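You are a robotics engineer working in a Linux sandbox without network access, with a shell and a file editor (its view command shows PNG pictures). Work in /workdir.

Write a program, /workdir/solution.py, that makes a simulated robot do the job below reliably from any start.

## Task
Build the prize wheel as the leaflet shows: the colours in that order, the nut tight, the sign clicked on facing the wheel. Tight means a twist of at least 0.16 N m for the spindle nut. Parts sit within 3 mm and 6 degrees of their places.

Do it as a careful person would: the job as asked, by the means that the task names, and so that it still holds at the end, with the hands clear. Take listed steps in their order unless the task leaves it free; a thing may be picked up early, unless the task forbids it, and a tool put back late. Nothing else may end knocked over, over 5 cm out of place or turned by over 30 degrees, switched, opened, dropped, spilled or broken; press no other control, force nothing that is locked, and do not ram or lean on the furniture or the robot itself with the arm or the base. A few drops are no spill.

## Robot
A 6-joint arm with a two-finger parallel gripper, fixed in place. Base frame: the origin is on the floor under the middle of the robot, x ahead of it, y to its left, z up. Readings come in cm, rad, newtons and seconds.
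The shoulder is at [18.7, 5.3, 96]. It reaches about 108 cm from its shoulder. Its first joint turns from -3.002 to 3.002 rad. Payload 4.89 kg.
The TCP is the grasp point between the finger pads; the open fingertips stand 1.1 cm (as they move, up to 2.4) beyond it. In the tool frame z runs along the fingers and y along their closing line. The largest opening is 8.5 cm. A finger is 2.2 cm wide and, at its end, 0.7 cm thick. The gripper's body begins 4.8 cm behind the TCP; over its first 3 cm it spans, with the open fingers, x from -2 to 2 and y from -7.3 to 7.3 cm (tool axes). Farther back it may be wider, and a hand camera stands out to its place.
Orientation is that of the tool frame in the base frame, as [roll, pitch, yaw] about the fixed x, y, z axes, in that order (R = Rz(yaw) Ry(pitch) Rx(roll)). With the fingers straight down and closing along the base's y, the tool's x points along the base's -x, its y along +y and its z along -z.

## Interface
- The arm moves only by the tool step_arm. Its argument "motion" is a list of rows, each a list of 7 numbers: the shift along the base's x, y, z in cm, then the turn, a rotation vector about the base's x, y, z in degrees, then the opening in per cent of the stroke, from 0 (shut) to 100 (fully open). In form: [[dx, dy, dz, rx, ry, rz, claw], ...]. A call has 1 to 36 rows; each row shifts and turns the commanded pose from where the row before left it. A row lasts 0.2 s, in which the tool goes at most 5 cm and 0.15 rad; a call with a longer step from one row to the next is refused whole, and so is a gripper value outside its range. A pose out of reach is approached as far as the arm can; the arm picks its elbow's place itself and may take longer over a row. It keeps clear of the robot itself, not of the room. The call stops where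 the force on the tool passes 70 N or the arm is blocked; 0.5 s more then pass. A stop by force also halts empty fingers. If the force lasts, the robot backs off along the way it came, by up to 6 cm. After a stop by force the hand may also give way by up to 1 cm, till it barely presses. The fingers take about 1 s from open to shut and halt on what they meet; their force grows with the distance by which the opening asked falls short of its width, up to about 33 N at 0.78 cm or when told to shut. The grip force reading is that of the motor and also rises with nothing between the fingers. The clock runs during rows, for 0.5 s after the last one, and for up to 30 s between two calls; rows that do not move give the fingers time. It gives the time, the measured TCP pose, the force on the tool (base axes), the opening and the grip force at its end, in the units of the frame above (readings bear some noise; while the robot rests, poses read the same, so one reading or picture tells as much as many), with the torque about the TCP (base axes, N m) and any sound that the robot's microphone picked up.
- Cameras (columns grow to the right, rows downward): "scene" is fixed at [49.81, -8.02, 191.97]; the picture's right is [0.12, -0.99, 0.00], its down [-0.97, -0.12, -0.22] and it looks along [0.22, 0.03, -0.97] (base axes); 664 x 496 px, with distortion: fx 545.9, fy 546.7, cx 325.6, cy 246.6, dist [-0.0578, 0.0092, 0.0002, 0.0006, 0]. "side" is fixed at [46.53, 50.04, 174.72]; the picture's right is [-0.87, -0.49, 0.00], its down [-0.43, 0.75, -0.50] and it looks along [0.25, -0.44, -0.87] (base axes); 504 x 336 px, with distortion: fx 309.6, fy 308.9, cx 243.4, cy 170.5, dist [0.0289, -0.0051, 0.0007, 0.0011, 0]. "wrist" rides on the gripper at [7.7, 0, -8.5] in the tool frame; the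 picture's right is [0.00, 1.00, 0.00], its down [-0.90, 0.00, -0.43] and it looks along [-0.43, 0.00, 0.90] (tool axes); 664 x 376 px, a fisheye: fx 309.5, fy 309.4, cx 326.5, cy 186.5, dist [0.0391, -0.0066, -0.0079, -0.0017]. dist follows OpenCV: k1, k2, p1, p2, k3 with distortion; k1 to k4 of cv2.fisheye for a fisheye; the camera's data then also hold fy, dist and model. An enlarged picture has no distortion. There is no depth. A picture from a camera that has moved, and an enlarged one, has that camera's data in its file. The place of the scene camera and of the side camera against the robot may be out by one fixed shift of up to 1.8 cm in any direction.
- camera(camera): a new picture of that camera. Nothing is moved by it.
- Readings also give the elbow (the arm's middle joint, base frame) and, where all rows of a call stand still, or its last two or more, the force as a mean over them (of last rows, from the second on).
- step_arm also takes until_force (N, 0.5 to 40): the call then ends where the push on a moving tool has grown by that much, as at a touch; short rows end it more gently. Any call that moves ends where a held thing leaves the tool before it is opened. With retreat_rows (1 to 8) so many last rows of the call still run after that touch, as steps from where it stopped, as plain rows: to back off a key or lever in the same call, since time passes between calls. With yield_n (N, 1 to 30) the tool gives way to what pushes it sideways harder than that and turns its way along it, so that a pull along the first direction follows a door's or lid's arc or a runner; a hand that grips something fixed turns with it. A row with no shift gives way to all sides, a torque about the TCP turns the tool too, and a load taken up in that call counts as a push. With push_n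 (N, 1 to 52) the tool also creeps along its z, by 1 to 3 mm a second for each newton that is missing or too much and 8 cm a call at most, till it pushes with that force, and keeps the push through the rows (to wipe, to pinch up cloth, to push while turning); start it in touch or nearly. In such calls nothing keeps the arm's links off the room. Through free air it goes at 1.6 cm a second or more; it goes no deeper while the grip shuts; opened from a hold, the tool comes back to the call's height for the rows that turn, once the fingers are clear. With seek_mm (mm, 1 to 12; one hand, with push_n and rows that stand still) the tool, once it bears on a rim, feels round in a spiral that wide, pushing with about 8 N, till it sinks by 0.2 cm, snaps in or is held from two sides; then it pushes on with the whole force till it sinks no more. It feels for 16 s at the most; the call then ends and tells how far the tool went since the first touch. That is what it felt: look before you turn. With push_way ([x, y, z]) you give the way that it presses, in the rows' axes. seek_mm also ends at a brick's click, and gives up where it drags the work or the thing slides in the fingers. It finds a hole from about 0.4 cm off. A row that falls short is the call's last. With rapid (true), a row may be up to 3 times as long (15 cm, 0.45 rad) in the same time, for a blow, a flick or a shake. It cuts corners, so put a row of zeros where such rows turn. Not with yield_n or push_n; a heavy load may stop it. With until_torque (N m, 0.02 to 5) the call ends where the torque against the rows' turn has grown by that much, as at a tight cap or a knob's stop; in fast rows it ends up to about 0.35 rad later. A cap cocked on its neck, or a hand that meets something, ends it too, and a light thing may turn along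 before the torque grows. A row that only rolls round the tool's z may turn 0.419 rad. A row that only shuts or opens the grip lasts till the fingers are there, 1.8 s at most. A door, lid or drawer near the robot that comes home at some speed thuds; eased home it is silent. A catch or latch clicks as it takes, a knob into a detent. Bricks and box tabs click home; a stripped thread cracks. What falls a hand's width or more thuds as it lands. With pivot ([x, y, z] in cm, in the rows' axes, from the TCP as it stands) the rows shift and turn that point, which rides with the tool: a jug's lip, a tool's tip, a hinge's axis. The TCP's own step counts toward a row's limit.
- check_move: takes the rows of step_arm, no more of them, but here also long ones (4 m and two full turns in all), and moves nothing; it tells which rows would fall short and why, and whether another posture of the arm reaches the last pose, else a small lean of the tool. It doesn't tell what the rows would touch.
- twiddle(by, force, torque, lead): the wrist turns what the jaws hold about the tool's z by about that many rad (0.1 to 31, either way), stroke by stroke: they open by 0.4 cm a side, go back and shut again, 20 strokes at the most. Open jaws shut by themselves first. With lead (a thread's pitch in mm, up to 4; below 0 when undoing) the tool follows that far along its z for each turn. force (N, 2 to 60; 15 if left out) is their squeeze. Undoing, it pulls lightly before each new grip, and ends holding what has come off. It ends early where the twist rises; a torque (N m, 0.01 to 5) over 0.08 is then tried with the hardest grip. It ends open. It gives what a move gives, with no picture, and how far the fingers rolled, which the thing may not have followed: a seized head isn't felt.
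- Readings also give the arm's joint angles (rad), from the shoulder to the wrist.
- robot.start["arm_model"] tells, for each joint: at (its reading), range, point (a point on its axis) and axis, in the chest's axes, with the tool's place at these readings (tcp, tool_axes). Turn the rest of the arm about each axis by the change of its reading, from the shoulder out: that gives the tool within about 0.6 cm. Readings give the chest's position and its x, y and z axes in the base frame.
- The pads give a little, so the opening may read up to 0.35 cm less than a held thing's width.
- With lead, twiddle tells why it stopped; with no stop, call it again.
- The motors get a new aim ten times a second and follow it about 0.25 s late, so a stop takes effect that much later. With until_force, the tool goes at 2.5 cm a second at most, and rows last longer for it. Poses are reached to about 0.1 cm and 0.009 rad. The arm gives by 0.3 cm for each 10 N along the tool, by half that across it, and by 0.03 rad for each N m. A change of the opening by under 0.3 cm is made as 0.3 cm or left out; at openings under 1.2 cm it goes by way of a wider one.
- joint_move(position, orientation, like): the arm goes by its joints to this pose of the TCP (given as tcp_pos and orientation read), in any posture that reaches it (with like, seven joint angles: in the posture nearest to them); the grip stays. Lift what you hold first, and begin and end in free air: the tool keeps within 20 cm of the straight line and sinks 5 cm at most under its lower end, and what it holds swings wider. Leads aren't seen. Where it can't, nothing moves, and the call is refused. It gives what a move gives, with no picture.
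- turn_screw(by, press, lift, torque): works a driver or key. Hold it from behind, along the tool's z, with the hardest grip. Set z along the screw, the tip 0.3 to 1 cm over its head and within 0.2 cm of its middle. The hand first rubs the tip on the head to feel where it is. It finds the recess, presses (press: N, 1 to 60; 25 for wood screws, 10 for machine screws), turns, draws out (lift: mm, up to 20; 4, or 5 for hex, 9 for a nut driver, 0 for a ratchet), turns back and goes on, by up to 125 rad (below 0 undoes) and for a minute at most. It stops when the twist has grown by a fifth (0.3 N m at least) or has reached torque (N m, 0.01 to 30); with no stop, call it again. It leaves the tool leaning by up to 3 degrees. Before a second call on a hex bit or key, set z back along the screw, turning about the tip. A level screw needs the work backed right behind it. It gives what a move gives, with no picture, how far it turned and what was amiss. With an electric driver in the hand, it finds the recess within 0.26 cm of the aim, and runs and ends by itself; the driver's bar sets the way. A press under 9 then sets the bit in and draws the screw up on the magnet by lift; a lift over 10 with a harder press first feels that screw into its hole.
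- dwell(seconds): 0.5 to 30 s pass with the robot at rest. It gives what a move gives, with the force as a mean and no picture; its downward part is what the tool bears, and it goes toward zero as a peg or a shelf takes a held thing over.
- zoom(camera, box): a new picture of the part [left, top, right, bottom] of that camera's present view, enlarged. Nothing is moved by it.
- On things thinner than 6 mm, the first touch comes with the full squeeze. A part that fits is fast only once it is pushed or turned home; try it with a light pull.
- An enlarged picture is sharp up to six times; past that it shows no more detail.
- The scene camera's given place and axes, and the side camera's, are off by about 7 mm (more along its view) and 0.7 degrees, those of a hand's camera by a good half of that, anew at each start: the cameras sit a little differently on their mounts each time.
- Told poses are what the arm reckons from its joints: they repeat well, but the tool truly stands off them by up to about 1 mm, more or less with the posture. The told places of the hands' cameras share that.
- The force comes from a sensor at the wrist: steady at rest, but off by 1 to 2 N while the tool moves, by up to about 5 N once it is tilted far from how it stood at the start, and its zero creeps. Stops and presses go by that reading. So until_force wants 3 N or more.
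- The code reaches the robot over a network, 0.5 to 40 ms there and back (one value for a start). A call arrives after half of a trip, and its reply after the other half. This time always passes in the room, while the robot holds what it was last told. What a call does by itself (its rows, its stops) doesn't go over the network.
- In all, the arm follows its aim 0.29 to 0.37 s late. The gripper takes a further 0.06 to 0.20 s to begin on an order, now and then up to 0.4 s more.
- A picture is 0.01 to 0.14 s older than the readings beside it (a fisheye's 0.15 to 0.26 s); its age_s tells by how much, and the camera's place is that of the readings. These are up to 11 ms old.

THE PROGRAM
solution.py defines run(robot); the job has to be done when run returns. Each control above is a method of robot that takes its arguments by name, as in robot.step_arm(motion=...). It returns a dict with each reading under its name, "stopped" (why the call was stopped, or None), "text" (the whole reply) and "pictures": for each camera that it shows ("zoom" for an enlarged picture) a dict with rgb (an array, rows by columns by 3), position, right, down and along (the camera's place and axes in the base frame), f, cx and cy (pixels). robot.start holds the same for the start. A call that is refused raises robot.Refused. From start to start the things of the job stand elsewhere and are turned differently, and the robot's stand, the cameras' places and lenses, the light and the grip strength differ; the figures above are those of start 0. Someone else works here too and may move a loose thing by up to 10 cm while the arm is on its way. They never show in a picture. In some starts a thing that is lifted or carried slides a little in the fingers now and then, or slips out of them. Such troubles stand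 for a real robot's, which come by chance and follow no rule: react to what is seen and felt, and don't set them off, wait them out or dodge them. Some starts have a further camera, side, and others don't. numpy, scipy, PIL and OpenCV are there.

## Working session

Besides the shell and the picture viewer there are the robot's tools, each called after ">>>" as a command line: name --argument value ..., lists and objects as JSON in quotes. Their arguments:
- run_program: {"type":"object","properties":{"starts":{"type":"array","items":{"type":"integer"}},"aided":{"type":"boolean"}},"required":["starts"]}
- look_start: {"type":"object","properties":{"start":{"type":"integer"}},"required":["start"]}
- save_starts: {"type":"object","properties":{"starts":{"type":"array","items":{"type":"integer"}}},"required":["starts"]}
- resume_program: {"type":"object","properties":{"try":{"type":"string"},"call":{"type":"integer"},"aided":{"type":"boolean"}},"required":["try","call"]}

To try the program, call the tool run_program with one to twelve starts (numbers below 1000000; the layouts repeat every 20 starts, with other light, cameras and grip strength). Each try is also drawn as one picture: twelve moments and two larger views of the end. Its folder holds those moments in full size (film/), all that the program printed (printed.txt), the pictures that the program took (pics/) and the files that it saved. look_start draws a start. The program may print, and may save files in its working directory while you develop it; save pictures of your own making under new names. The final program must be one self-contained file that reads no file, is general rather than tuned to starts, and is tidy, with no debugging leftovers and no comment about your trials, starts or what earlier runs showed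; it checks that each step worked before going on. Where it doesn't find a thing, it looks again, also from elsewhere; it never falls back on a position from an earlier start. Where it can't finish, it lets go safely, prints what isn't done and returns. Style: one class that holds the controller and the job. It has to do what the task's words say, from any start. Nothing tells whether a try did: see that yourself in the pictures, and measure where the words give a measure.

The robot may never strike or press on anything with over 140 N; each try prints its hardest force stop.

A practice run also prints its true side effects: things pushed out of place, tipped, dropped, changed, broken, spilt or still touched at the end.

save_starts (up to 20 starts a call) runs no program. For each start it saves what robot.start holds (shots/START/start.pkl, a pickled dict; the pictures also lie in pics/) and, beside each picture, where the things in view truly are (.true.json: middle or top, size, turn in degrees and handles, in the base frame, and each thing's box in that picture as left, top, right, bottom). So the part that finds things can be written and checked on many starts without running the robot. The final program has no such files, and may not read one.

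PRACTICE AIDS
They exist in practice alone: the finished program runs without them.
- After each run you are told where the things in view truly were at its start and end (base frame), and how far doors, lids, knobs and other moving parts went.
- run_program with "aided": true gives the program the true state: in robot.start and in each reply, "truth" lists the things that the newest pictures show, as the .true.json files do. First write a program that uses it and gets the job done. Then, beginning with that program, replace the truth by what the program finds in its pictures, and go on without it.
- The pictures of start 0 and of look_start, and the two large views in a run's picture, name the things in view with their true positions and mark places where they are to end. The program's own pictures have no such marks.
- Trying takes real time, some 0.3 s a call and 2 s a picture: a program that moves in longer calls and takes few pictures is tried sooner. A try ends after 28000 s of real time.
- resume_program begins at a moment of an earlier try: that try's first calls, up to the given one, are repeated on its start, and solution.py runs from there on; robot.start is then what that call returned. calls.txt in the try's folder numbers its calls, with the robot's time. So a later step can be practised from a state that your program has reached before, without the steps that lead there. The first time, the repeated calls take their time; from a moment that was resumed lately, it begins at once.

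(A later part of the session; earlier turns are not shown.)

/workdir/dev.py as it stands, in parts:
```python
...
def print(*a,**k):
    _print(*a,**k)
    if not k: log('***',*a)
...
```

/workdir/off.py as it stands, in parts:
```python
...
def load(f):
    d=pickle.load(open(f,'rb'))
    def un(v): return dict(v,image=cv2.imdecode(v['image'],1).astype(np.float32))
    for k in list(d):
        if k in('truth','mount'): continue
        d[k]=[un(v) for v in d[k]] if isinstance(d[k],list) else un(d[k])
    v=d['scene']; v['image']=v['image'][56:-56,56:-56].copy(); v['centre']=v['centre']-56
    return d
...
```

```bash
cd /workdir && cat src/40_arm.py src/50_find.py
```

```text
class PrizeWheelBuilder:
    """Controls the robot and does the job."""

    def __init__(self, robot):
        self.robot = robot
        self.reading = robot.start
        self.aim = self.tool()
        self.claw = 100.0
        self.table = 75.0
        self.poses = {}
        self.seats = {}
        self.fixtures = []
        self.order = []
        self.held = None
        self.grasp = None
        self.width = 0.0
        self.fastened = set()
        self.white = {'scene': None, 'wrist': None}
        self.mount = inverse(self.aim) @ camera_pose(robot.start['pictures']['wrist'])
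        self.lens_error = {'scene': np.eye(4), 'wrist': np.eye(4)}
        arm = robot.start['arm_model']
        points, axes = np.array(arm['point']), np.array(arm['axis'])
        self.limits = np.array(arm['range'])[[0, 1, 3, 4, 5, 6]]
        self.shoulder = points[0] + robot.start['chest position']
        self.links = [np.linalg.norm(np.cross(points[b] - points[a], axes[1])) for a, b in ((1, 3), (3, 4), (4, 6))]
        self.links[2] = abs((points[6] - points[4]) @ axes[5])
        self.side_offset = (points[6] - points[0]) @ axes[1]
        self.hand_length = (arm['tcp'] - points[5]) @ axes[6]

    # ------------------------------------------------------------ where things are

    def where(self, name):
        if name == self.held:
            return self.tool() @ inverse(self.grasp)
        if name in self.seats:
            carrier, seat = self.seats[name]
            return self.where(carrier) @ seat
        return self.poses[name]

    def middle(self, name):
        return apply(self.where(name), shape_of(name)['middle'])

    def solids(self, without=()):
        """Everything that is known to stand on the table."""
        result = list(self.fixtures)
        for name in self.poses:
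            if name != self.held and name not in without:
                own = shape_of(name)['solids'] + (LEAFLET_PROP if name == 'leaflet' else [])
                result += placed_solids(own, self.where(name))
        return result

    # ------------------------------------------------------------ the arm

    def tool(self):
        pose = frame(self.reading['tcp_pos'])
        pose[:3, :3] = Rotation.from_euler('xyz', self.reading['orientation']).as_matrix()
        return pose

    def gap(self):
        return self.reading['finger_gap']

    def posture(self, pose, slack=0.0):
        """Joint angles for a tool pose and the arm's wrist as balls, or None out of easy reach."""
        upper, fore, link = self.links
        wrist = pose[:3, 3] - self.hand_length * pose[:3, 2] - self.shoulder
        if np.hypot(*wrist[:2]) < self.side_offset + 5:
            return None
        swing = np.arctan2(wrist[1], wrist[0]) - np.arcsin(self.side_offset / np.hypot(*wrist[:2]))
        plane = frame(turn=swing * Z)
        rest = (plane.T @ pose @ FINGERS_DOWN)[:3, :3]
        pitch, lean, roll = np.arctan2(rest[0, 2], rest[2, 2]), -np.arcsin(rest[1, 2]), np.arctan2(rest[1, 0], rest[1, 1])
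        ahead, left = plane[:3, 0], plane[:3, 1]
        bend = wrist - link * (np.cos(pitch) * ahead - np.sin(pitch) * Z)
        out, up = bend @ ahead, bend[2]
        cosine = (out ** 2 + up ** 2 - upper ** 2 - fore ** 2) / (2 * upper * fore)
        if abs(cosine) > np.cos(0.26 - slack) or abs(lean) > 1.2:
            return None
        elbow = np.arccos(cosine)
        lift = np.arctan2(out, up) - np.arctan2(fore * np.sin(elbow), upper + fore * cosine)
        joints = np.array([swing, lift, elbow, lift + elbow - pitch, np.pi / 2 - lean, -roll])
        if (np.abs(joints - self.limits.mean(1)) > np.ptp(self.limits, axis=1) / 2 - 0.15 + slack).any():
            return None
        end = bend - self.side_offset * left
        back = -(np.sin(lift + elbow) * ahead + np.cos(lift + elbow) * Z)
        middles = np.array([wrist, wrist - 2 * pose[:3, 2], bend, (bend + end) / 2, end, end + 9 * back, end + 18 * back])
        return joints, np.c_[middles + self.shoulder, np.full(len(middles), 6.0)]

    @staticmethod
    def orientation(joints):
        """The tool's axes at these joint angles."""
        swing, lift, elbow, bend, lean, roll = joints
        return (frame(turn=swing * Z) @ frame(turn=(lift + elbow - bend) * Y) @ frame(turn=(np.pi / 2 - lean) * X)
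                @ frame(turn=-roll * Z) @ FINGERS_DOWN)

    def clearance(self, pose, gap, solids, slack=0.0, load=None):
        """The room round the hand, the arm and a load at a tool pose; -9 out of reach."""
        posture = self.posture(pose, slack)
        if posture is None:
            return -9.0
        balls = np.vstack([hand_balls(gap), CAMERA_BALLS] + ([] if load is None else [load]))
        balls[:, :3] = apply(pose, balls[:, :3])
        balls = np.vstack([balls, posture[1]])
        room = np.minimum(distances(balls[:, :3], solids, 9), balls[:, 2] - self.table)
        return (room - balls[:, 3] - 0.5 * (balls[:, 3] > 1.8)).min()

    def note(self, reply):
        """Takes in a call's readings; notices the sign's click and a part that has left the fingers."""
        self.reading = reply
        if self.held == 'sign' and 'snap' in str(reply.get('heard')):
            self.fastened.add('sign')
        if self.held and self.gap() < 0.6 * self.width:
            name, pose, self.held, self.aim = self.held, self.where(self.held), None, self.tool()
            lowest = apply(pose, shape_of(name)['hull'])[:, 2].min()
            self.poses[name] = shifted(pose, (self.floor_under(pose[:3, 3], [name]) - lowest) * Z)
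            raise RuntimeError(f'the {name} has slipped out of the fingers')
        return reply

    def move(self, poses, pace=4.5, rest=2, **options):
        """Moves the tool straight from pose to pose, at most 'pace' cm a row. Returns why it stopped early."""
        rows, aim = [], self.aim
        for pose in poses:
            length, turn = np.linalg.norm(pose[:3, 3] - aim[:3, 3]), np.linalg.norm(turn_between(aim, pose))
            for left in range(int(np.ceil(max(length / pace, turn / min(0.14, 0.1 * pace)) - 0.002)), 0, -1):
                row = np.round(np.r_[pose[:3, 3] - aim[:3, 3], np.degrees(turn_between(aim, pose))] / left, 2)
                aim = nudged(aim, np.r_[row[:3], np.radians(row[3:])], aim[:3, 3])
                rows.append([*row.tolist(), self.claw])
        rows += [[0, 0, 0, 0, 0, 0, self.claw]] * rest
        for first in range(0, len(rows), 36):
            stopped = self.note(self.robot.step_arm(motion=rows[first:first + 36], **options))['stopped']
            if stopped:
                self.aim = self.tool()
                return stopped
        self.aim = aim
        lag = np.linalg.norm(aim[:3, 3] - self.reading['tcp_pos']) + 10 * np.linalg.norm(turn_between(aim, self.tool()))
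        if 'push_n' in options or lag > (0.2 if rest > 1 and not options else 2):
            self.aim = self.tool()
        return None

    def set_gap(self, gap):
        self.claw = float(np.clip(100 * gap / STROKE, 0, 100))
        self.move([], rest=1)

    def between(self, first, second):
        """Poses on the straight line between two, turning the way that the wrist's joints allow."""
        ends = [self.posture(pose, 0.2) for pose in (first, second)]
        if None in ends:
            return None
        shift, change = second[:3, 3] - first[:3, 3], ends[1][0] - ends[0][0]
        turn = np.abs([change[0] - change[5], change[1] + change[2] - change[3], change[4]]).sum()
        count = int(np.ceil(max(np.linalg.norm(shift) / 2.2, turn / 0.13) - 1e-6))
        return [shifted(self.orientation(ends[0][0] + change * part), first[:3, 3] + shift * part)
                for part in np.arange(1, count + 1) / count]

    def load_balls(self):
        """The held part as balls in the tool frame."""
        if not self.held:
            return None
        shape = shape_of(self.held)
        grid = np.array(list(itertools.product(*[np.linspace(low, high, 2 + int((high - low) / 1.1)) for low, high
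                                                 in zip(shape['hull'].min(0), shape['hull'].max(0))])))
        points = np.vstack([grid[distances(grid, shape['solids'], 1) < 0.3], shape['hull'][::3]])
        return np.c_[apply(inverse(self.grasp), points), np.zeros(len(points))]

    def route(self, goal):
        """A clear way to a tool pose as a list of poses, or None. With a load it keeps as low as it can."""
        solids, load, gap, ends = self.solids(), self.load_balls(), self.gap(), [self.aim, goal]
        needs = [min(1.3, self.clearance(end, gap, solids, 0.2, load) - 0.15) for end in ends]

        def clear(pose):
            need = min(least + 0.25 * max(np.linalg.norm(pose[:3, 3] - end[:3, 3]) - 3, 0)
                       for least, end in zip(needs, ends))
            return self.clearance(pose, gap, solids, 0.1, load) >= min(need, 1.3)

        outward = [(end[:3, 3] - self.shoulder) * [1, 1, 0] for end in ends]
        for tuck in (0, 4, 12, 24):
            nearer = [shifted(end, -unit(out) * np.clip(np.linalg.norm(out) - 48, 0, tuck))
                      for end, out in zip(ends, outward)]
            legs = [self.between(a, b) for a, b in zip([self.aim, *nearer], [*nearer, goal])]
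            if None in legs:
                continue
            path = sum(legs, [self.aim])
            heights = np.array([pose[2, 3] for pose in path])
            slopes = 1.6 * np.maximum(np.abs(np.subtract.outer(*[range(len(path))] * 2)) - 1, 0)
            low = np.maximum((heights[[0, -1]] - slopes[:, [0, -1]]).max(1), heights.min()) if self.held else heights
            path = [shifted(pose, min(dip, 0) * Z) for pose, dip in zip(path, low - heights)]
            rises = [next((rise for rise in np.arange(0, 27, 0.75) if clear(shifted(pose, rise * Z))), 99) for pose in path]
            path = [shifted(pose, rise * Z) for pose, rise in zip(path, (rises - slopes).max(1))]
            if max(rises) < 99 and all(map(clear, path)):
                return path + [goal]
        return None

    def travel(self, goal, rest=3):
        """Goes to a tool pose through free air."""
        path = self.route(goal)
        if path is None:
            raise RuntimeError('there is no clear way for the arm')
        stopped = self.move(path, rest=rest)
        if stopped:
            self.move([], rest=4)
            raise RuntimeError(f'the arm was stopped: {stopped}')

    # ------------------------------------------------------------ the cameras

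    def wrist_camera(self, pose):
        return pose @ self.mount @ self.lens_error['wrist']

    def snapshot(self, spot, radius):
        """An enlarged wrist picture of the ball round the spot."""
        lens = self.robot.start['pictures']['wrist']
        local = apply(inverse(self.wrist_camera(self.tool())), spot)
        off_axis = np.arctan2(np.hypot(*local[:2]), local[2])
        middle = unit(local[:2]) * lens['f'] * off_axis * (1 + lens['dist'][0] * off_axis ** 2) + [lens['cx'], lens['cy']]
        half = np.clip(lens['f'] * np.arcsin(min(radius / np.linalg.norm(local), 0.7)), 50, None)
        size = np.array(lens['rgb'].shape[1::-1])
        middle = np.clip(middle, 20, size - 20)
        box = np.r_[np.maximum(middle - half, 0), np.minimum(middle + half, size)]
        picture = self.robot.zoom(camera='wrist', box=[int(value) for value in box])['pictures']['zoom']
        tool = camera_pose(picture) @ inverse(self.mount)
        balls = hand_balls(self.gap())
        balls[:, :3] = apply(tool, balls[:, :3])
        return dict(make_view(picture, self.wrist_camera(tool), self.white['wrist'], balls), tool=tool)

    def viewpoint(self, spot, distance, pitch=-12, yaw=0):
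        """A tool pose in reach that has the wrist camera at about this distance from the spot, or None.

        At a pitch of -12 degrees the camera looks straight down; yaw counts from the way outward.
        """
        solids, load = self.solids(), self.load_balls()
        tall = [solid for solid in solids if solid[2] > 20 and solid[1][2] > self.table + 5]
        sight = self.mount[:3, :3] @ [0, -np.sin(0.23), np.cos(0.23)]
        options = itertools.product((0, 10, 20, 30, 42, 55), (0, -25, 25, -55, 55, -90, 90), (1, 1.25, 1.6))
        for lean, swing, far in sorted(options, key=lambda o: o[0] + 0.4 * abs(o[1]) + 50 * o[2]):
            pose = turned(Z, heading(spot - self.shoulder) + yaw + swing) @ turned(Y, -pitch - lean) @ FINGERS_DOWN
            pose[:3, 3] = spot - pose[:3, :3] @ (far * distance * sight + self.mount[:3, 3])
            if (self.clearance(pose, self.gap(), solids, load=load) > 1.5
                    and not hidden(spot[None] + 1.5 * Z, self.wrist_camera(pose)[:3, 3], tall)[0] and self.route(pose)):
                return pose
        return None

    def look_at(self, spot, radius, distance, pitch=-12, yaw=0):
        pose = self.viewpoint(spot, distance, pitch, yaw)
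        if pose is None:
            raise RuntimeError('there is no place to look from')
        self.travel(pose)
        return self.snapshot(spot, radius)

    def overview(self):
        """Swings the arm aside and joins enlarged pictures of the scene camera into one view."""
        side = 1 if self.aim[1, 3] > 25 else -1
        self.travel(turned(Z, side * 78) @ shifted(FINGERS_DOWN, [46, 0, self.table + 36]), rest=0)
        lens = self.robot.start['pictures']['scene']
        size, scale = np.array(lens['rgb'].shape[1::-1]), 2.8
        whole = dict(rgb=None, f=lens['f'] * scale, cx=lens['cx'] * scale, cy=lens['cy'] * scale)
        canvas = np.zeros((*(size[::-1] * scale).astype(int), 3), np.uint8)
        for corner in itertools.product(range(3), repeat=2):
            box = np.r_[np.maximum(size * corner / 3 - 8, 0), np.minimum(size * (np.array(corner) + 1) / 3 + 8, size)]
            tile = self.robot.zoom(camera='scene', box=[int(value) for value in box])['pictures']['zoom']
            ratio = whole['f'] / tile['f']
            warp = np.array([[ratio, 0, whole['cx'] - ratio * tile['cx']], [0, ratio, whole['cy'] - ratio * tile['cy']]])
            cv2.warpAffine(tile['rgb'], warp, canvas.shape[1::-1], canvas, cv2.INTER_LINEAR, cv2.BORDER_TRANSPARENT)
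        return make_view(dict(whole, rgb=canvas), self.lens_error['scene'] @ camera_pose(lens), self.white['scene'])

    # ------------------------------------------------------------ finding things

    def riders(self, name):
        """The parts that have been put on this one, directly or not."""
        direct = [part for part, (carrier, _) in self.seats.items() if carrier == name]
        return direct + [part for rider in direct for part in self.riders(rider)]

    def model(self, name):
        """A part's shape together with what rides on it; of the wheel, which may spin, the rim alone."""
        own, pieces = shape_of(name), []
        for rider in self.riders(name):
            piece = placed(shape_of(rider), inverse(self.where(name)) @ self.where(rider))
            if rider == 'wheel':
                piece['edges'] = placed(RIM, inverse(self.where(name)) @ self.where(rider))['edges']
            elif rider in WEDGES and name != 'wheel':
                piece['edges'] = piece['edges'][:0]
            pieces.append(piece)
        return dict(own, **{key: joined(own, *pieces)[key] for key in ('edges', 'solids')})

    def occluders(self, name):
        load = placed_solids(shape_of(self.held)['solids'], self.where(self.held)) if self.held else []
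        return self.solids([name, *self.riders(name), *BOARDS]) + (load if name != self.held else [])

    def floor_under(self, point, without):
        """The height of whatever broad thing lies under the point: table, board, foot or wheel."""
        heights = self.table + np.arange(0, 5, 0.1)
        broad = [solid for solid in self.solids(['leaflet', *without]) if solid[2] > 8]
        solid = distances(np.c_[np.tile(point[:2], (len(heights), 1)), heights - 0.05], broad, 1) < 0
        return heights[solid].max(initial=self.table)

    def put(self, name, pose):
        """Records where a thing is."""
        if name == self.held:
            self.grasp = inverse(pose) @ self.tool()
        elif name in self.seats:
            carrier = self.seats[name][0]
            self.seats[name] = carrier, inverse(self.where(carrier)) @ pose
        else:
            self.poses[name] = pose

    def candidates(self, name, view, spots, half, count=6):
        """Scored poses, best first, at which the view may show the thing near one of the spots."""
        shape, others, eye = self.model(name), self.occluders(name), view['camera'][:3, 3]
        own = self.poses if name in BOARDS else [name, *self.riders(name)]
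        large, found, result = shape['radius'] > 8, [], []
        freedom = (1.5, 0.01, 0.1, 10) if large else (1.5, 0.03, 12, 10)
        for spot in spots:
            found += search(name, shape, view, np.r_[spot[:2], self.floor_under(spot, own)], half)
        for _, pose in distinct(found, shape, 3 * count):
            middle = apply(pose, shape['middle'])
            floor = self.floor_under(middle, own)
            rise = floor - apply(pose, shape['hull'])[:, 2].min()
            pose = shifted(pose, (middle - eye) * rise / (middle[2] - eye[2]))
            if len(result) < count and (large or not hidden(middle[None] + (rise + 0.2) * Z, eye, others)[0]):
                pose, support, _ = fit(shape, pose, [view], freedom, 0.5 if large else 0.25, others)
                shown = len(seen_edges(shape, pose, view, others)[0]) / len(seen_edges(shape, pose, view, whole=True)[0])
                usual = (1.0 if tilt(pose) < 45 else 0.9) * (1.0 if floor < self.table + 1.1 else 0.8)
                result.append((support[0] * min(1.0, 0.3 + shown) * usual * colour_match(name, pose, view, others), pose))
        return distinct(result, shape, count)

    def settle(self, name, pose, views):
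        """The best fit of a part near a pose, tried from several tilts, and its score."""
        shape, others = self.model(name), self.occluders(name)
        steps = [np.zeros(6)] + [np.r_[0, 0, 0, lean, 0] for lean in circle(0.25, 6) if shape['radius'] < 8]
        steps += [np.r_[along * pose[:3, 2], np.pi * Z] for along in (0, 0.4) if tilt(pose) > 45]
        starts = [nudged(pose, step, apply(pose, shape['middle'])) for step in steps]
        freedom = (1, 0.002, 0.02, 15) if name == 'foot' else (1, 1 if len(views) > 1 else 0.08, 15, 15)
        fits = [fit(shape, start, views, freedom, 0.3, others) for start in starts]
        pose, support, _ = fit(shape, max(fits, key=lambda result: result[1].sum())[0], views, freedom, 0.06, others)
        return support.min() * max(colour_match(name, pose, view, others) for view in views), pose

    def recognise(self, name, view, spot, half):
        """Looks for a loose thing in a wrist picture; records its pose and tells whether it is there."""
        score, pose = self.settle(name, self.where(name), [view]) if name in self.poses else (0, None)
        for _, start in self.candidates(name, view, [spot[:2]], half, 4)[:2] if score < 0.85 else ():
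            score, pose = max((score, pose), self.settle(name, start, [view]), key=lambda entry: entry[0])
        if score > shape_of(name).get('sure', 0.6):
            self.put(name, pose)
            return True
        return False

    def places_to_look(self, name):
        """Spots and ranges: where the thing was last, round there, where a new overview shows it, everywhere."""
        if name in self.poses:
            last = self.middle(name)
            yield last, 2.5
            yield last, 12
        for _, pose in self.candidates(name, self.overview(), TILES, 12, 10)[:5]:
            yield apply(pose, shape_of(name)['middle']), 3
        for tile in TILES:
            yield np.r_[tile, self.table], 13

    def sightings(self, name):
        """Wrist pictures in which the thing has been recognised."""
        radius = shape_of(name)['radius']
        for spot, half in self.places_to_look(name):
            distance = np.clip(2.1 * (radius + half), 22, 42)
            if self.viewpoint(spot, distance) is not None:
                view = self.look_at(spot, radius + half + 0.5, distance)
                if self.recognise(name, view, spot, half):
                    yield view
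        raise RuntimeError(f'the {name} is not to be found')

    def locate(self, name):
        """Finds a loose thing and measures it from two sides; returns the two pictures."""
        shape = shape_of(name)
        for first in self.sightings(name):
            views = [first, self.look_at(self.middle(name), shape['radius'] + 2, max(19, 2.3 * shape['radius']), 18)]
            score, pose = self.settle(name, self.where(name), views)
            if score > shape.get('sure', 0.55):
                self.put(name, pose)
                return views

    def refit(self, name, views, freedom, blur=0.15):
        """Corrects a thing's pose by the views; tells whether they show it there."""
        pose, support, _ = fit(self.model(name), self.where(name), views, freedom, blur, self.occluders(name))
        if support[-1] > shape_of(name).get('sure', 0.55):
            self.put(name, pose)
            return True
        return False

    def note_best(self, name, view, spots, half=12):
        found = self.candidates(name, view, spots, half, 10)
        if found and found[0][0] > 0.4:
            self.poses[name] = found[0][1]
        return name in self.poses

    def calibrate_wrist(self):
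        """Finds the wrist camera's error, its white and the table's height from views all round the wheel."""
        next(self.sightings('wheel'))
        wheel = SHAPES['wheel']
        views = [self.look_at(self.middle('wheel'), 11.5, 27, pitch, yaw)
                 for pitch, yaw in ((-12, 0), (18, 0), (12, -75), (-25, -80), (-25, 80), (12, 75))]
        error, self.poses['wheel'] = hand_eye(wheel, self.where('wheel'), views)
        self.lens_error['wrist'] = self.lens_error['wrist'] @ error
        spots = apply(self.where('wheel'), wheel['spots'])
        self.white['wrist'] = np.median([colour_at(dict(view, camera=view['camera'] @ error), spots) for view in views], 0)
        views = self.locate('foot')
        foot = fit(SHAPES['foot'], self.where('foot'), views, (1, 1, 0.02, 10), 0.3)[0]
        by_wheel = self.where('wheel')[2, 3] - 0.9
        self.table = by_wheel if abs(by_wheel - foot[2, 3]) < 0.4 else foot[2, 3]
        self.poses['foot'] = shifted(turned(Z, heading(foot[:3, 0])), np.r_[foot[:2, 3], self.table])

    def calibrate_scene(self):
        """Takes an overview and sets its camera right by the wheel and the foot."""
        view = self.overview()
        both = joined(*(placed(SHAPES[name], self.where(name)) for name in ('wheel', 'foot')))
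        seen = self.candidates('wheel', view, [self.middle('wheel')], 6)[0][1]
        start = frame((seen[:3, 3] - self.where('wheel')[:3, 3]))
        error, support, _ = fit(both, start, [view], (2, 2, 0.7, 0.7), 0.5)
        if support[0] < 0.6:
            raise RuntimeError('the scene camera could not be calibrated')
        self.lens_error['scene'] = inverse(error) @ self.lens_error['scene']
        return dict(view, camera=inverse(error) @ view['camera'])

    def read_leaflet(self, view):
        """The colours of the leaflet's view from above, clockwise from the pointer."""
        leaflet, costs = self.where('leaflet'), []
        for sector in range(8):
            turns = np.radians(90 - 45 * sector + np.array([-14, -10, 10, 14]))
            spots = [COLOUR_DISC + radius * np.r_[np.cos(turn), np.sin(turn), 0] for turn in turns for radius in (1.7, 2.1, 2.5)]
            rgb = colour_at(view, apply(leaflet, spots))
            costs.append([np.sqrt(unlikeness(colour, rgb, view['white'])) for colour in WEDGES])
        return [WEDGES[k] for k in linear_sum_assignment(costs)[1]]

    def survey(self):
        """Calibrates both cameras, reads the leaflet and notes where everything lies."""
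        self.poses, view = {}, self.overview()
        if not self.note_best('wheel', view, TILES):
            raise RuntimeError('the wheel is not to be found')
        view['white'] = self.white['scene'] = colour_at(view, apply(self.where('wheel'), SHAPES['wheel']['spots']))
        if not (self.note_best('foot', view, TILES) and self.note_best('leaflet', view, LEAFLET_TILES, 6.5)):
            raise RuntimeError('the foot or the leaflet is not to be found')
        self.calibrate_wrist()
        view = self.calibrate_scene()
        self.note_best('leaflet', view, [self.middle('leaflet')], 6.5)
        self.poses['leaflet'] = fit(SHAPES['leaflet'], self.where('leaflet'), [view], (1, 0.1, 1, 3), 0.15)[0]
        self.order = self.read_leaflet(view)
        boards = [pose for _, pose in self.candidates(BOARDS[0], view, TILES, 12)]
        for name in BOARDS:
            self.poses[name] = boards[0]
            boards = [pose for pose in boards if np.linalg.norm(pose[:3, 3] - boards[0][:3, 3]) > 23]
        boards = sorted((self.poses[name] for name in BOARDS), key=lambda pose: np.linalg.norm(pose[:3, 3] - self.middle('wheel')))
        self.poses.update(zip(BOARDS, boards))
        self.fixtures = placed_solids(RACK, boards[0])
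        for name in (*WEDGES, 'sign', 'arrow', 'collar', 'cover', 'nut'):
            self.note_best(name, view, TILES)
        self.note_best('post', view, [apply(boards[0], POST_HOLDER)], 2)
        return True
```

```bash
cd /workdir && cat src/60_handle.py
```

```text
    # ------------------------------------------------------------ choosing a grip

    def grip_cost(self, pose, grip, solids, margin):
        """What speaks against having the fingers round a part that has this pose; infinite if they can't be."""
        tool, width = pose @ grip[1], grip[2]
        opened = min(width + margin, STROKE)
        if tool[2, 2] > -0.4 or min(self.clearance(tool, gap, solids) for gap in (width, opened)) < 0.08:
            return np.inf
        if min(self.clearance(shifted(tool, away), opened, solids) for away in (-4 * tool[:3, 2], 5 * Z)) < 0.3:
            return np.inf
        room = self.clearance(shifted(tool, 0.55 * Z), min(opened + 0.3, STROKE), solids)
        return 4 * max(0.7 - room, 0) + angle(-tool[:3, 2], Z) / 40 + 0.05 * self.posture(tool)[0][5] ** 2

    def best_grip(self, name, pose, goals, firm):
        """The cheapest grip that takes a part from a pose to one of the priced goals, as (cost, grip, goal)."""
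        solids, best = self.solids([name]), (np.inf, None, None)
        for grip in sorted(GRIPS[kind(name)], key=lambda grip: grip[0]):
            cost = grip[0] * (1 if firm else 0.3)
            if cost >= best[0] or (firm and grip[0] >= MAKESHIFT):
                break
            cost += self.grip_cost(pose, grip, solids, 1.4)
            for price, goal in goals:
                if cost + price < best[0]:
                    total = cost + price + self.grip_cost(goal, grip, solids, 0.9)
                    best = (total, grip, goal) if total < best[0] else best
        return best

    def free_spots(self, name):
        """The best clear place for a part on each board."""
        radius, others, spots = shape_of(name)['radius'], self.solids([name, *BOARDS]), []
        half = np.maximum(SHAPES['board']['hull'].max(0)[:2] - radius - 1.5, 0)
        grid = [(x, y, 0.9) for x in np.linspace(-half[0], half[0], 11) for y in np.linspace(-half[1], half[1], 9)]
        for board in BOARDS:
            points = apply(self.where(board), grid)
            room = np.min([distances(points + up * Z, others, 24) for up in (0.5, 3)], 0) - radius
            stretch = np.linalg.norm((points - self.shoulder)[:, :2], axis=1)
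            best = np.argmax(np.minimum(room, 10) - 20 * (room < 0.3) - np.abs(stretch - 46) / 5)
            spots += [points[best]] if room[best] > 0.3 else []
        return spots

    def stopovers(self, name, rests, goals, firm):
        """Priced poses on a board from which a new grip takes the part on to one of the goals."""
        poses = [resting(shape_of(name), rest, spot, yaw)
                 for spot in self.free_spots(name) for rest in rests for yaw in range(0, 360, 30)]
        priced = [(self.best_grip(name, pose, goals, firm)[0], pose) for pose in poses]
        return sorted((entry for entry in priced if entry[0] < np.inf), key=lambda entry: entry[0])

    def plan(self, name):
        """A grip, the pose to take the part to, and whether that is its seat or a stop on the way."""
        pose, carrier = self.where(name), self.where(SEATS[kind(name)][0])
        goals = [(0, carrier @ seat) for seat in self.seats_for(name)]
        _, grip, goal = self.best_grip(name, pose, goals, True)
        if grip:
            return grip, goal, True
        for rests, firm in (([UPRIGHT], True), ([self.nearest_rest(name)], False)):
            goals = self.stopovers(name, rests, goals, firm)
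            _, grip, goal = self.best_grip(name, pose, goals, False)
            if grip:
                return grip, goal, False
        raise RuntimeError(f'there is no way to grip the {name}')

    def nearest_rest(self, name):
        """The part's present axes, tipped the least way that lets it lie on a level top."""
        pose = self.where(name)
        leans = [tilt(rest) for rest in shape_of(name)['rests'][:2]]
        lean = np.radians(min(leans, key=lambda lean: abs(lean - tilt(pose))))
        pose = aligned(pose, np.sin(lean) * unit(pose[:3, 2] * [1, 1, 0]) + np.cos(lean) * Z, pose[:3, 3])
        return shifted(pose, -pose[:3, 3])

    # ------------------------------------------------------------ picking and placing

    def grab(self, name, grip, views):
        """Closes the fingers on a part, after a last look at it."""
        _, grasp, width = grip
        opened = min(width + 1.4, STROKE)
        self.set_gap(opened)
        tool = self.where(name) @ grasp
        self.travel(shifted(tool, -4 * tool[:3, 2]))
        last_look = self.snapshot(self.middle(name), shape_of(name)['radius'] + 1)
        if not self.refit(name, [*views, last_look], (0.3, 0.3, 5, 5)):
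            raise RuntimeError(f'the {name} has been moved')
        tool = self.where(name) @ grasp
        if self.move([shifted(tool, -3 * tool[:3, 2]), tool], pace=0.5, until_force=6):
            self.move([shifted(self.aim, 0.15 * Z)])
        met = np.linalg.norm(self.aim[:3, 3] - tool[:3, 3]) > 0.45
        if not met:
            self.set_gap(0)
        if met or not -0.45 < self.gap() - width < 0.25:
            self.set_gap(opened)
            self.move([shifted(self.aim, -4 * tool[:3, 2])], pace=1.5)
            raise RuntimeError(f'the fingers did not get round the {name}')
        self.held, self.grasp, self.width = name, inverse(self.where(name)) @ self.tool(), width

    def lift(self):
        """Raises the held part straight up till it is clear of whatever it sat on or in."""
        solids, load = self.solids(), self.load_balls()
        for rise in np.arange(2.5, 10, 0.5):
            points = apply(shifted(self.aim, rise * Z), load[:, :3])
            if distances(points, solids, 2).min() > 1 and points[:, 2].min() > self.table + 3.3:
                break
        if self.move([shifted(self.aim, rise * Z)], pace=0.5, until_force=12):
            name = self.held
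            self.release()
            raise RuntimeError(f'the {name} is caught on something')

    def measure_load(self):
        """Measures how the held part sits in the fingers. Its depth in them is changed on good evidence only."""
        name = self.held
        shape, pose = shape_of(name), self.where(name)
        view = self.snapshot(self.middle(name), min(shape['radius'] + 1.2, 6.5))
        kept, support, _ = fit(shape, pose, [view], (0.15, 0.02, 0.7, 4), 0.15)
        starts = [nudged(pose, np.r_[0, 0, -drop, np.radians(swing) * self.tool()[:3, 1]], self.tool()[:3, 3])
                  for drop in (0, 0.6, 1.2) for swing in (0, -4, 4, -12, 12)]
        slid, better, _ = max((fit(shape, start, [view], (0.3, 0.4, 8, 8), 0.2) for start in starts),
                              key=lambda result: result[1][0])
        if max(support[0], better[0]) < 0.5:
            raise RuntimeError(f'the {name} does not sit in the fingers as it should')
        self.put(name, slid if better[0] > support[0] + 0.1 else kept)

    def release(self):
        """Lets go of the held part and lifts the fingers off it."""
        if self.held:
            self.poses[self.held], self.held = self.where(self.held), None
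        self.set_gap(self.width + 1.0)
        self.move([shifted(self.aim, 4.5 * Z)], pace=1.5, rest=3)

    def set_down(self, goal):
        """Stands or lays the held part at a pose on a board and lets go."""
        self.travel(shifted(goal @ self.grasp, 2.5 * Z))
        self.measure_load()
        self.move([shifted(goal @ self.grasp, 1.0 * Z)], pace=1)
        self.press(1.6, 3, 0.2)
        self.release()

    def set_aside(self):
        """Puts the held part down at a free place, or else where it was taken from."""
        name, rest = self.held, self.nearest_rest(self.held)
        goals = [resting(shape_of(name), rest, spot, yaw) for spot in self.free_spots(name) for yaw in range(0, 360, 30)]
        solids = self.solids()
        goal = max([self.poses[name], *goals], key=lambda goal: min(
            self.clearance(shifted(goal @ self.grasp, Z), self.width + 1, solids), 1.0)
            - angle(-(goal @ self.grasp)[:3, 2], Z) / 90 - 0.5 * (goal is self.poses[name]))
        self.travel(shifted(goal @ self.grasp, 3 * Z))
        self.press(4, 3)
        self.release()

    # ------------------------------------------------------------ fitting a part

    def seats_for(self, name):
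        """The poses, in its carrier's frame, that a part may have in the finished wheel."""
        carrier, place, _, _ = SEATS[kind(name)]
        if name in WEDGES:
            yaws = [-45 * self.order.index(name)]
        elif carrier == 'post':
            yaws = [90 * round(heading((inverse(self.where('post')) @ self.where('foot'))[:3, 0]) / 90)]
        elif name == 'wheel':
            yaws = [0]
        else:
            yaws = range(0, 360, shape_of(name)['period'] or 15)
        return [frame(place) @ turned(Z, yaw) for yaw in yaws]

    def track(self, name, views):
        """Measures a carrier anew: the foot on the table, the wheel in its spin or the post in its socket."""
        pose, shape, others = self.where(name), self.model(name), self.occluders(name)
        if name != 'foot':
            pose = self.where('foot') @ frame(SEATS[name][1]) @ turned(Z, heading(self.seats[name][1][:3, 0]))
        freedom = {'foot': (0.3, 0.002, 0.02, 3), 'wheel': (0.2, 0.02, 0.5, 6), 'post': (0.05, 0.003, 0.03, 0.5)}[name]
        fits = [fit(shape, pose @ turned(Z, spin), views, freedom, 0.2, others)
                for spin in (np.arange(-22.5, 22.5, 4.5) if name == 'wheel' else [0])]
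        pose, support, _ = max(fits, key=lambda result: result[1].sum())
        if support.min() < shape.get('sure', 0.5):
            return False
        if name == 'wheel':
            pose = max((pose @ turned(Z, 45 * k) for k in range(8)), key=lambda spun: sum(
                colour_match(wedge, spun @ self.seats[wedge][1], views[0]) for wedge in self.riders(name))
                - 0.5 * np.linalg.norm(turn_between(pose, spun)) ** 0.2)
        self.put(name, pose)
        return True

    def sight(self, name, seat):
        """Holds the part over its place, but out of the camera's way, and measures both."""
        carrier, _, entry, _ = SEATS[kind(name)]
        goal = self.where(carrier) @ seat
        aside = {'wheel': 13, 'wedge': 0, 'arrow': 6}.get(kind(name), 2.5)
        for share, turn in itertools.product((1, 0.8), (0, 30, -30, 60, -60, 90, -90, 135, -135, 180)):
            tool = goal @ turned(Z, turn) @ self.grasp
            tool = shifted(tool, (max(entry, 2.0) + 1.8) * Z - share * aside * unit(tool[:3, 0] * [1, 1, 0]))
            if self.clearance(tool, self.gap(), self.solids(), load=self.load_balls()) > 1 and self.route(tool):
                break
        self.travel(tool)
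        self.measure_load()
        spot, radius = (self.middle('post'), 6) if carrier == 'post' else (self.where(carrier)[:3, 3] + 2 * Z, 12)
        if not self.track(carrier, [self.snapshot(spot, radius)]):
            self.set_aside()
            self.locate('foot')
            raise RuntimeError(f'the {carrier} was not where it had been')

    def shortfall(self, name, seat):
        """How far the held part is above the height to which a push can take it."""
        goal = self.where(SEATS[kind(name)][0]) @ seat
        return self.where(name)[2, 3] - goal[2, 3] - (THREAD if name == 'nut' else 0)

    def press(self, depth, force, pace=0.3):
        """Moves down by up to 'depth', till the push has grown to the force."""
        return self.move([shifted(self.aim, -depth * Z)], pace=pace, rest=1, until_force=force)

    def push_home(self, name, seat):
        """Pushes the held part down into its seat, feeling for the hole where it bears on a rim."""
        push, slack = SEATS[kind(name)][3], 0.4 if name == 'sign' else 0.15
        self.press(self.shortfall(name, seat) + 0.4, 5)
        for feeling in (False, True, False, True, True) if push else ():
            if self.shortfall(name, seat) < slack:
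                break
            if feeling:
                self.move([], rest=3, push_n=push, seek_mm=3, push_way=[0, 0, -1])
            else:
                self.press(self.shortfall(name, seat) + 0.7, push, 0.2)
        if self.shortfall(name, seat) > slack + 0.12:
            return False
        for force in CLICK_PUSHES if name == 'sign' else ():
            if name not in self.fastened:
                self.press(2.8, force, 0.15)
        self.put(name, self.where(SEATS[kind(name)][0]) @ seat @ frame(THREAD * (name == 'nut') * Z))
        return True

    def insert(self, name, seat):
        """Takes the held part to its seat."""
        carrier, _, entry, _ = SEATS[kind(name)]
        for _ in range(3):
            self.sight(name, seat)
            tool = self.where(carrier) @ seat @ self.grasp
            if name == 'nut' and angle(-tool[:3, 2], Z) > 5:
                break
            self.travel(shifted(tool, (entry + 1.0) * Z))
            if self.push_home(name, seat):
                return
            if self.shortfall(name, seat) < entry - 0.5 and carrier != 'wheel':
                return
            self.lift()
        raise RuntimeError(f'the {name} does not go into its place')

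    def tighten(self):
        """Screws the held nut down till the twist asked for is reached twice running."""
        self.poses['nut'], self.held, stops = self.where('nut'), None, 0
        for _ in range(8):
            reply = self.note(self.robot.twiddle(by=15, force=15, torque=NUT_TWIST, lead=PITCH_MM))
            stops = stops + 1 if 'twist' in (reply['stopped'] or '') else 0
            if stops == 2:
                self.fastened.add('nut')
                break
        self.aim = self.tool()
        self.poses['nut'] = self.aim @ inverse(self.grasp)
```

```bash
cd /workdir && cat src/70_job.py dev.py
```

```text
    # ------------------------------------------------------------ the job

    def name_the_sides(self, name):
        """Settles which way round a part counts where its shape alone doesn't tell."""
        pose = self.where(name)
        if name == 'wheel':
            self.put(name, pose @ turned(Z, -45 * round(heading(pose[:3, 1]) / 45)))
        elif name == 'sign' and tilt(pose) < 45:
            yaw = wrapped(heading(pose[:3, 1]) - heading(self.middle(name) - self.shoulder), 180)
            view = self.look_at(self.middle(name), 5.5, 20, 26, yaw)
            sees_front = apply(inverse(pose), view['camera'][:3, 3])[1] < 0
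            if (lettering(view, pose) > 0.04) != sees_front:
                self.put(name, pose @ turned(Z, 180))

    def nearest_seat(self, name):
        """The seat that a part is nearest to, and its distance aside, its height over it and its turn."""
        own, middle = inverse(self.where(SEATS[kind(name)][0])) @ self.where(name), shape_of(name)['middle']
        seat = min(self.seats_for(name), key=lambda seat: np.linalg.norm(turn_between(own, seat)))
        if name in ON_SPINDLE:
            seat = frame(seat[:3, 3]) @ turned(Z, heading(own[:3, 0]))
        off = apply(own, middle) - apply(seat, middle)
        return seat, np.hypot(*off[:2]), off[2], np.degrees(np.linalg.norm(turn_between(own, seat)))

    def try_seat(self, name, views):
        """Near its seat a part's edges can be mixed up with its neighbours', so the seat itself is tried too."""
        seat, aside, _, turn = self.nearest_seat(name)
        if aside < 1 and turn < 15:
            shape, others = shape_of(name), self.occluders(name)
            starts = self.where(SEATS[kind(name)][0]) @ seat, self.where(name)
            seated, found = (fit(shape, start, views, (0.05, 0.02, 0.7, 1.5), 0.06, others) for start in starts)
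            if seated[1].mean() > found[1].mean() - 0.06:
                self.put(name, seated[0])

    def step(self, name):
        """Looks at a part and takes it one step nearer to its place; tells whether it was there already."""
        carrier, _, entry, _ = SEATS[kind(name)]
        views = self.locate(name)
        if carrier != 'foot' and np.linalg.norm(self.middle(name) - self.middle(carrier)) < 8:
            self.track(carrier, views)
        if name == 'sign' or self.nearest_seat(name)[1] > 1:
            self.name_the_sides(name)
        self.try_seat(name, views)
        seat, aside, above, turn = self.nearest_seat(name)
        if np.hypot(aside, above) < 0.27 and turn < 5 and (name in self.fastened or name not in ('nut', 'sign')):
            self.seats[name] = carrier, seat
            return True
        if name not in WEDGES and aside < 0.4 and above < entry - 0.3 and turn < 8:
            grip = self.best_grip(name, self.where(name), [(0, self.where(name))], True)[1]
            if grip is None:
                raise RuntimeError(f'there is no way to grip the {name}')
            self.grab(name, grip, views)
            self.push_home(name, seat)
        else:
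            grip, goal, final = self.plan(name)
            self.grab(name, grip, views)
            self.lift()
            if not final:
                self.set_down(goal)
                return False
            self.insert(name, inverse(self.where(carrier)) @ goal)
        if name == 'nut':
            self.tighten()
        self.release()
        return False

    def recover(self):
        """Frees the hand after a setback."""
        try:
            if self.held:
                self.set_aside()
            else:
                self.move([shifted(self.aim, 3 * Z)], pace=1)
        except (RuntimeError, self.robot.Refused) as trouble:
            print(f'Setback: {trouble}.')
            if self.held:
                self.press(self.aim[2, 3] - self.table, 4, 0.5)
                self.release()

    def persist(self, action, tries):
        """Repeats an action till it reports success."""
        for _ in range(tries):
            try:
                if action():
                    return True
            except (RuntimeError, self.robot.Refused) as trouble:
                print(f'Setback: {trouble}.')
                self.recover()
        return False

    def build(self):
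        """Does the job and returns what isn't done."""
        if not self.persist(self.survey, 3):
            return 'the parts and the leaflet could not be made out, so nothing is built'
        parts = ['collar', 'wheel', *self.order, 'cover', 'nut', 'post', 'arrow', 'sign']
        for done, name in enumerate(parts):
            if not self.persist(lambda: self.step(name), 10):
                return 'not fitted: ' + ', '.join(parts[done:])
        return None

    def stand_clear(self):
        self.travel(turned(Z, -78) @ shifted(FINGERS_DOWN, [46, 0, self.table + 36]))
        return True


def run(robot):
    builder = PrizeWheelBuilder(robot)
    missing = builder.build()
    builder.persist(builder.stand_clear, 2)
    print(f'Not done: {missing}.' if missing else 'The prize wheel is built.')
import pickle, time
TN={'prize wheel foot':'foot','spinning wheel':'wheel','bearing collar':'collar','hub cover':'cover','spindle nut':'nut','pointer post':'post','pointer arrow':'arrow','prize wheel sign':'sign',**{c+' prize wedge':c for c in WEDGES}}
np.set_printoptions(precision=2,suppress=True,linewidth=200)
LOG=open('log.txt','w')
def log(*a): print(*a,file=LOG,flush=True)
_print=print
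def print(*a,**k):
    _print(*a,**k)
    if not k: log('***',*a)
class Spy:
    def __init__(s,r): s.r=r; s.start=r.start; s.Refused=r.Refused; s.n=0; s.truth={}; s.see(r.start); s.last=r.start
    def see(s,rep):
        for t in rep.get('truth') or []:
            if t['name'] in TN: s.truth[TN[t['name']]]=t
    def __getattr__(s,k):
        def call(**a):
            rep=getattr(s.r,k)(**a); s.n+=1; s.see(rep)
            if k not in('zoom','camera','check_move'):
                o={x:y for x,y in a.items() if x!='motion'}
                extra=' '.join(l for l in rep['text'].split('\n') if not l.startswith(STD)).replace('the force on the tool changed by as much as was asked; the commanded pose now lies on the row\'s line, as far along as the tool got','force')[:300]
                if (o and o not in({'until_force':6},{'until_force':12})) or rep['stopped'] or extra:
                    log('   #%d'%s.n,k[:4],' '.join('%s=%s'%x for x in o.items() if x[0]!='push_way'),'p',np.array(rep['tcp_pos']),'f',np.array(rep['ft_force']),'gap',rep['finger_gap'],'|',extra)
            return rep
        return call
STD=('clock','tcp_pos','orientation','ft_force','torque','finger_','joint','elbow','chest','truth','mean force')
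def log_(*a): _print(*a,file=LOG,flush=True)
log=log_
Core=PrizeWheelBuilder
class Dev(Core):
    def err(s,name):
        t=s.robot.truth.get(name)
        if not t or name not in s.poses: return ''
        return 'err %s tilt %.1f/%d'%(s.middle(name)-t['centre'],tilt(s.where(name)),t['tilt'])
    def snapshot(s,*a):
        s.view=super().snapshot(*a); return s.view
    def shot(s,tag,name,view=None):
        view=view or s.view
        im=np.clip(view['image'],0,255).astype(np.uint8).copy()
        if name in s.poses:
            for x,y in project(view,seen_edges(s.model(name),s.where(name),view,s.occluders(name))[0]): cv2.circle(im,(int(round(x)),int(round(y))),1,(255,0,255),-1)
        cv2.imwrite('d%03d_%s_%s.jpg'%(s.robot.n,tag,name.replace(' ','')),im[...,::-1])
    def refit(s,name,views,freedom,blur=0.15):
        before=s.where(name); sup=fit(s.model(name),before,views,freedom,blur,s.occluders(name))[1]
        ok=super().refit(name,views,freedom,blur); s.shot('refit',name)
        if not ok or sup[-1]<.7: log('  #%d refit'%s.robot.n,name,ok,sup,s.err(name))
        return ok
    def measure_load(s):
        name=s.held; before=s.where(name)
        try: super().measure_load()
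        finally:
            s.shot('load',name); sup=[fit(shape_of(name),p,[s.view],(1e-3,)*4,0.02)[1][0] for p in (before,s.where(name))]
            log('  #%d load'%s.robot.n,name,np.array(sup),'moved',s.middle(name)-apply(before,shape_of(name)['middle']),np.degrees(turn_between(before,s.where(name))).round(1),s.err(name))
    def track(s,name,views):
        before=s.where(name); ok=super().track(name,views); s.shot('track',name)
        sup=fit(s.model(name),s.where(name),views,(1e-3,)*4,0.02,s.occluders(name))[1]
        log('  #%d track'%s.robot.n,name,ok,sup,'moved',s.where(name)[:3,3]-before[:3,3],np.degrees(turn_between(before,s.where(name))).round(1),s.err(name))
        return ok
    def recognise(s,name,view,spot,half):
        ok=super().recognise(name,view,spot,half)
        if not ok or half>2.5: log('  #%d recognise'%s.robot.n,name,ok,spot,half,s.err(name)); s.shot('rec',name,view)
        return ok
    def settle(s,*a):
        r=super().settle(*a); s.score=r[0]; return r
    def locate(s,name):
        v=super().locate(name); s.shot('loc',name)
        near=''
        if name!='foot':
            n=s.nearest_seat(name)[1:]
            if n[0]<3: near='aside %.2f above %.2f turn %.1f'%n
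        log('  #%d located'%s.robot.n,name,'%.2f'%s.score,s.middle(name).round(1),s.err(name),near)
        return v
    def name_the_sides(s,name):
        super().name_the_sides(name)
        if name=='sign' and tilt(s.where(name))<45: s.shot('face',name); log('  lettering %.3f yaw %.0f true %s'%(lettering(s.view,s.where(name)),heading(s.where(name)[:3,0]),s.robot.truth.get(name,{}).get('yaw')))
    def try_seat(s,name,views):
        seat,aside,above,turn=s.nearest_seat(name)
        if aside<1:
            sup=[fit(shape_of(name),p,views,(0.05, 0.02, 0.7, 1.5),0.06,s.occluders(name))[1].mean() for p in (s.where(SEATS[kind(name)][0])@seat,s.where(name))]
        super().try_seat(name,views)
        if aside<1: log('  seat',name,np.array(sup),'before',np.array([aside,above,turn]),'after',np.array(s.nearest_seat(name)[1:]))
    def plan(s,name):
        t0=time.time(); g,goal,final=super().plan(name)
        if g[0]>.8 or not final: log('  plan',name,final,'price %.2f width %.2f tool tilt %.0f -> %.0f  %.1fs'%(g[0],g[2],angle(-(s.where(name)@g[1])[:3,2],Z),angle(-(goal@g[1])[:3,2],Z),time.time()-t0),goal[:3,3])
        return g,goal,final
    def push_home(s,name,seat):
        ok=super().push_home(name,seat); log('  #%d pushed'%s.robot.n,name,ok,'short %.2f'%s.shortfall(name,seat)); return ok
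    def survey(s):
        super().survey(); log('#%d survey table %.2f'%(s.robot.n,s.table),s.order)
        for n in s.robot.truth:
            if n not in s.poses: log('   missing',n)
            elif np.linalg.norm(s.middle(n)-s.robot.truth[n]['centre'])>1.2: log('   ',n,s.err(n))
        return True
    def step(s,name):
        s.dump(); log('#%d step %s t=%.0f'%(s.robot.n,name,s.reading['clock']))
        return super().step(name)
    def dump(s):
        s.lenses={k:dict(v,rgb=v['rgb'].shape) for k,v in s.robot.start['pictures'].items()}; s.last={k:v for k,v in s.reading.items() if k not in('pictures','truth')}
        pickle.dump({k:v for k,v in s.__dict__.items() if k not in('robot','reading','view')},open('state%03d.pkl'%s.robot.n,'wb'))
    def move(s,poses,pace=4.5,rest=2,**o):
        r=super().move(poses,pace,rest,**o); d=s.aim[:3,3]-s.tool()[:3,3]; a=np.degrees(turn_between(s.tool(),s.aim))
        if rest>=2 and not o and (np.linalg.norm(d)>.15 or np.linalg.norm(a)>.8): log('     #%d aim-tool'%s.robot.n,d,a,len(poses))
        return r
def begin(robot):
    spy=Spy(robot)
    if 'STATE' not in globals(): return Dev(spy)
    import base64
    st=pickle.loads(base64.b64decode(STATE)); b=Dev.__new__(Dev); b.width=0; b.fastened=set(); b.__dict__.update(st)
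    b.robot=spy; spy.n=CALL; spy.start=dict(robot.start,pictures={k:dict(v,rgb=np.zeros(v['rgb'],np.uint8)) for k,v in st['lenses'].items()})
    if 'tcp_pos' not in robot.start: b.reading=st['last']
    else: b.reading=robot.start
    b.survey=lambda: True
    step=b.step; b.__class__=type('Resumed',(Dev,),dict(survey=lambda s:True,step=lambda s,n: n in s.seats or Dev.step(s,n))); del b.survey
    return b
PrizeWheelBuilder=begin
```

```bash
cd /workdir && cat t10.py lv.py ed.py && ls shots/11/pics && python3 - <<'E'
import json,glob
for f in glob.glob('shots/11/pics/*scene*.true.json'):
    d=json.load(open(f))
    for o in (d if isinstance(d,list) else d.get('things',d)): print(o['name'],o['centre'],o['yaw'],o['tilt'])
E
```

```text
import pickle,sys,time
from core import *
np.set_printoptions(precision=2,suppress=True,linewidth=200)
def state(f):
    st=pickle.load(open(f,'rb')); b=PrizeWheelBuilder.__new__(PrizeWheelBuilder); b.__dict__.update(st); b.reading=st['last']; return b
if __name__=='__main__':
    import glob
    b=state(sorted(glob.glob('runs/017_start0/state*.pkl'))[-1])
    p=b.where('sign'); print(p, b.middle('sign'),b.free_spots('sign'))
    sol=b.solids(['sign'])
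    for g in GRIPS['sign']:
        t=p@g[1]
        if t[2,2]<-.4: print('%.1f'%g[0],t[:3,3],t[:3,2],t[:3,0],'%.2f %.2f'%(b.clearance(t,g[2],sol),b.clearance(t,g[2]+1.4,sol)),b.grip_cost(p,g,sol,1.4)) if b.clearance(t,g[2],sol)>-9 else None
    t0=time.time(); g,goal,fin=b.plan('sign'); print(g,goal,fin,time.time()-t0)
    b.poses['sign']=goal
    t0=time.time(); g,goal,fin=b.plan('sign'); print(g,goal,fin,time.time()-t0,b.poses['sign']@g[1],goal@g[1])
#!/usr/bin/env python3
# anomalies in dev logs
import sys,re,glob
import numpy as np
for d in sys.argv[1:]:
    print('=====',d)
    L=open(d+'/log.txt').read().split('\n'); steps={}
    for l in L:
        m=re.match(r'#(\d+) step (\w+) t',l)
        if m: steps.setdefault(m[2],[]).append(int(m[1])); continue
        show=l.startswith(('***','    ')) and not l.startswith('    #') or 'False' in l and 'plan sign' not in l or 'left the tool' in l or 'aim-tool' in l or 'limit' in l or 'thud' in l or 'missing' in l or 'blocked' in l
        m=re.search(r'err \[([^\]]*)\] tilt ([\d.]+)/(\d+)',l)
        if m and 'recognise' not in l:
            e=np.array(m[1].split(),float)
            if np.abs(e[:2]).max()>.17 or abs(e[2]+.06)>.2 or abs(float(m[2])-int(m[3]))>2.6: show=True
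        m=re.search(r'load.*moved \[([^\]]*)\]',l)
        if m and np.abs(np.array(m[1].split(),float)).max()>.25: show=True
        m=re.search(r'seat \w+ \[([^\]]*)\] before \[([^\]]*)\]',l)
        if m:
            a,b=(np.array(x.split(),float) for x in (m[1],m[2]))
            if a[0]<.62 or a[0]<a[1]-.04 or np.hypot(*b[:2])>.25 or b[2]>4.5: show=True
        if 'seek' in l: l=re.sub(r' p \[.*touch:','',l)[:75]; show=True
        if 'survey' in l and "['red', 'white', 'blue', 'yellow', 'green', 'pink', 'black', 'orange']" not in l: show=True
        if show: print(re.sub(r' +',' ',l)[:165])
    print('steps',{k:v for k,v in steps.items() if len(v)!=2})
def sub(f,a,b,n=1):
    s=open(f).read(); assert a in s,(f,a); open(f,'w').write(s.replace(a,b,n))
def between(f,a,b,new):
    s=open(f).read(); i=s.index(a); j=s.index(b,i) if b else len(s); open(f,'w').write(s[:i]+new+s[j:])
G,M,V,A,F,H,J=['src/%s.py'%n for n in('10_geometry','20_models','30_vision','40_arm','50_find','60_handle','70_job')]
000_scene.json
000_scene.png
000_scene.true.json
000_side.json
000_side.png
000_side.true.json
000_wrist.json
000_wrist.png
000_wrist.true.json
prize wheel foot [75.9, -2.9, 78.9] -160.0 0
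bearing collar [70.0, 47.6, 75.8] -143.0 0
spinning wheel [72.6, 24.8, 77.4] -90.0 0
red prize wedge [70.2, -36.2, 77.3] -90.0 0
white prize wedge [83.8, -24.2, 77.3] -145.0 0
blue prize wedge [60.2, -36.2, 77.3] -90.0 0
yellow prize wedge [81.4, -47.2, 77.3] 71.0 0
green prize wedge [67.8, -55.5, 76.4] 83.0 0
pink prize wedge [79.3, -34.4, 77.3] -2.0 0
black prize wedge [70.7, -24.2, 77.3] -94.0 0
orange prize wedge [56.2, -24.6, 77.3] -75.0 0
hub cover [54.2, 16.2, 76.7] 61.0 17
pointer post [61.3, 16.5, 80.2] -90.0 0
pointer arrow [56.9, -56.4, 75.6] 145.0 0
spindle nut [60.3, 3.2, 75.7] -74.0 0
prize wheel sign [93.0, 32.6, 76.0] -156.0 103
```

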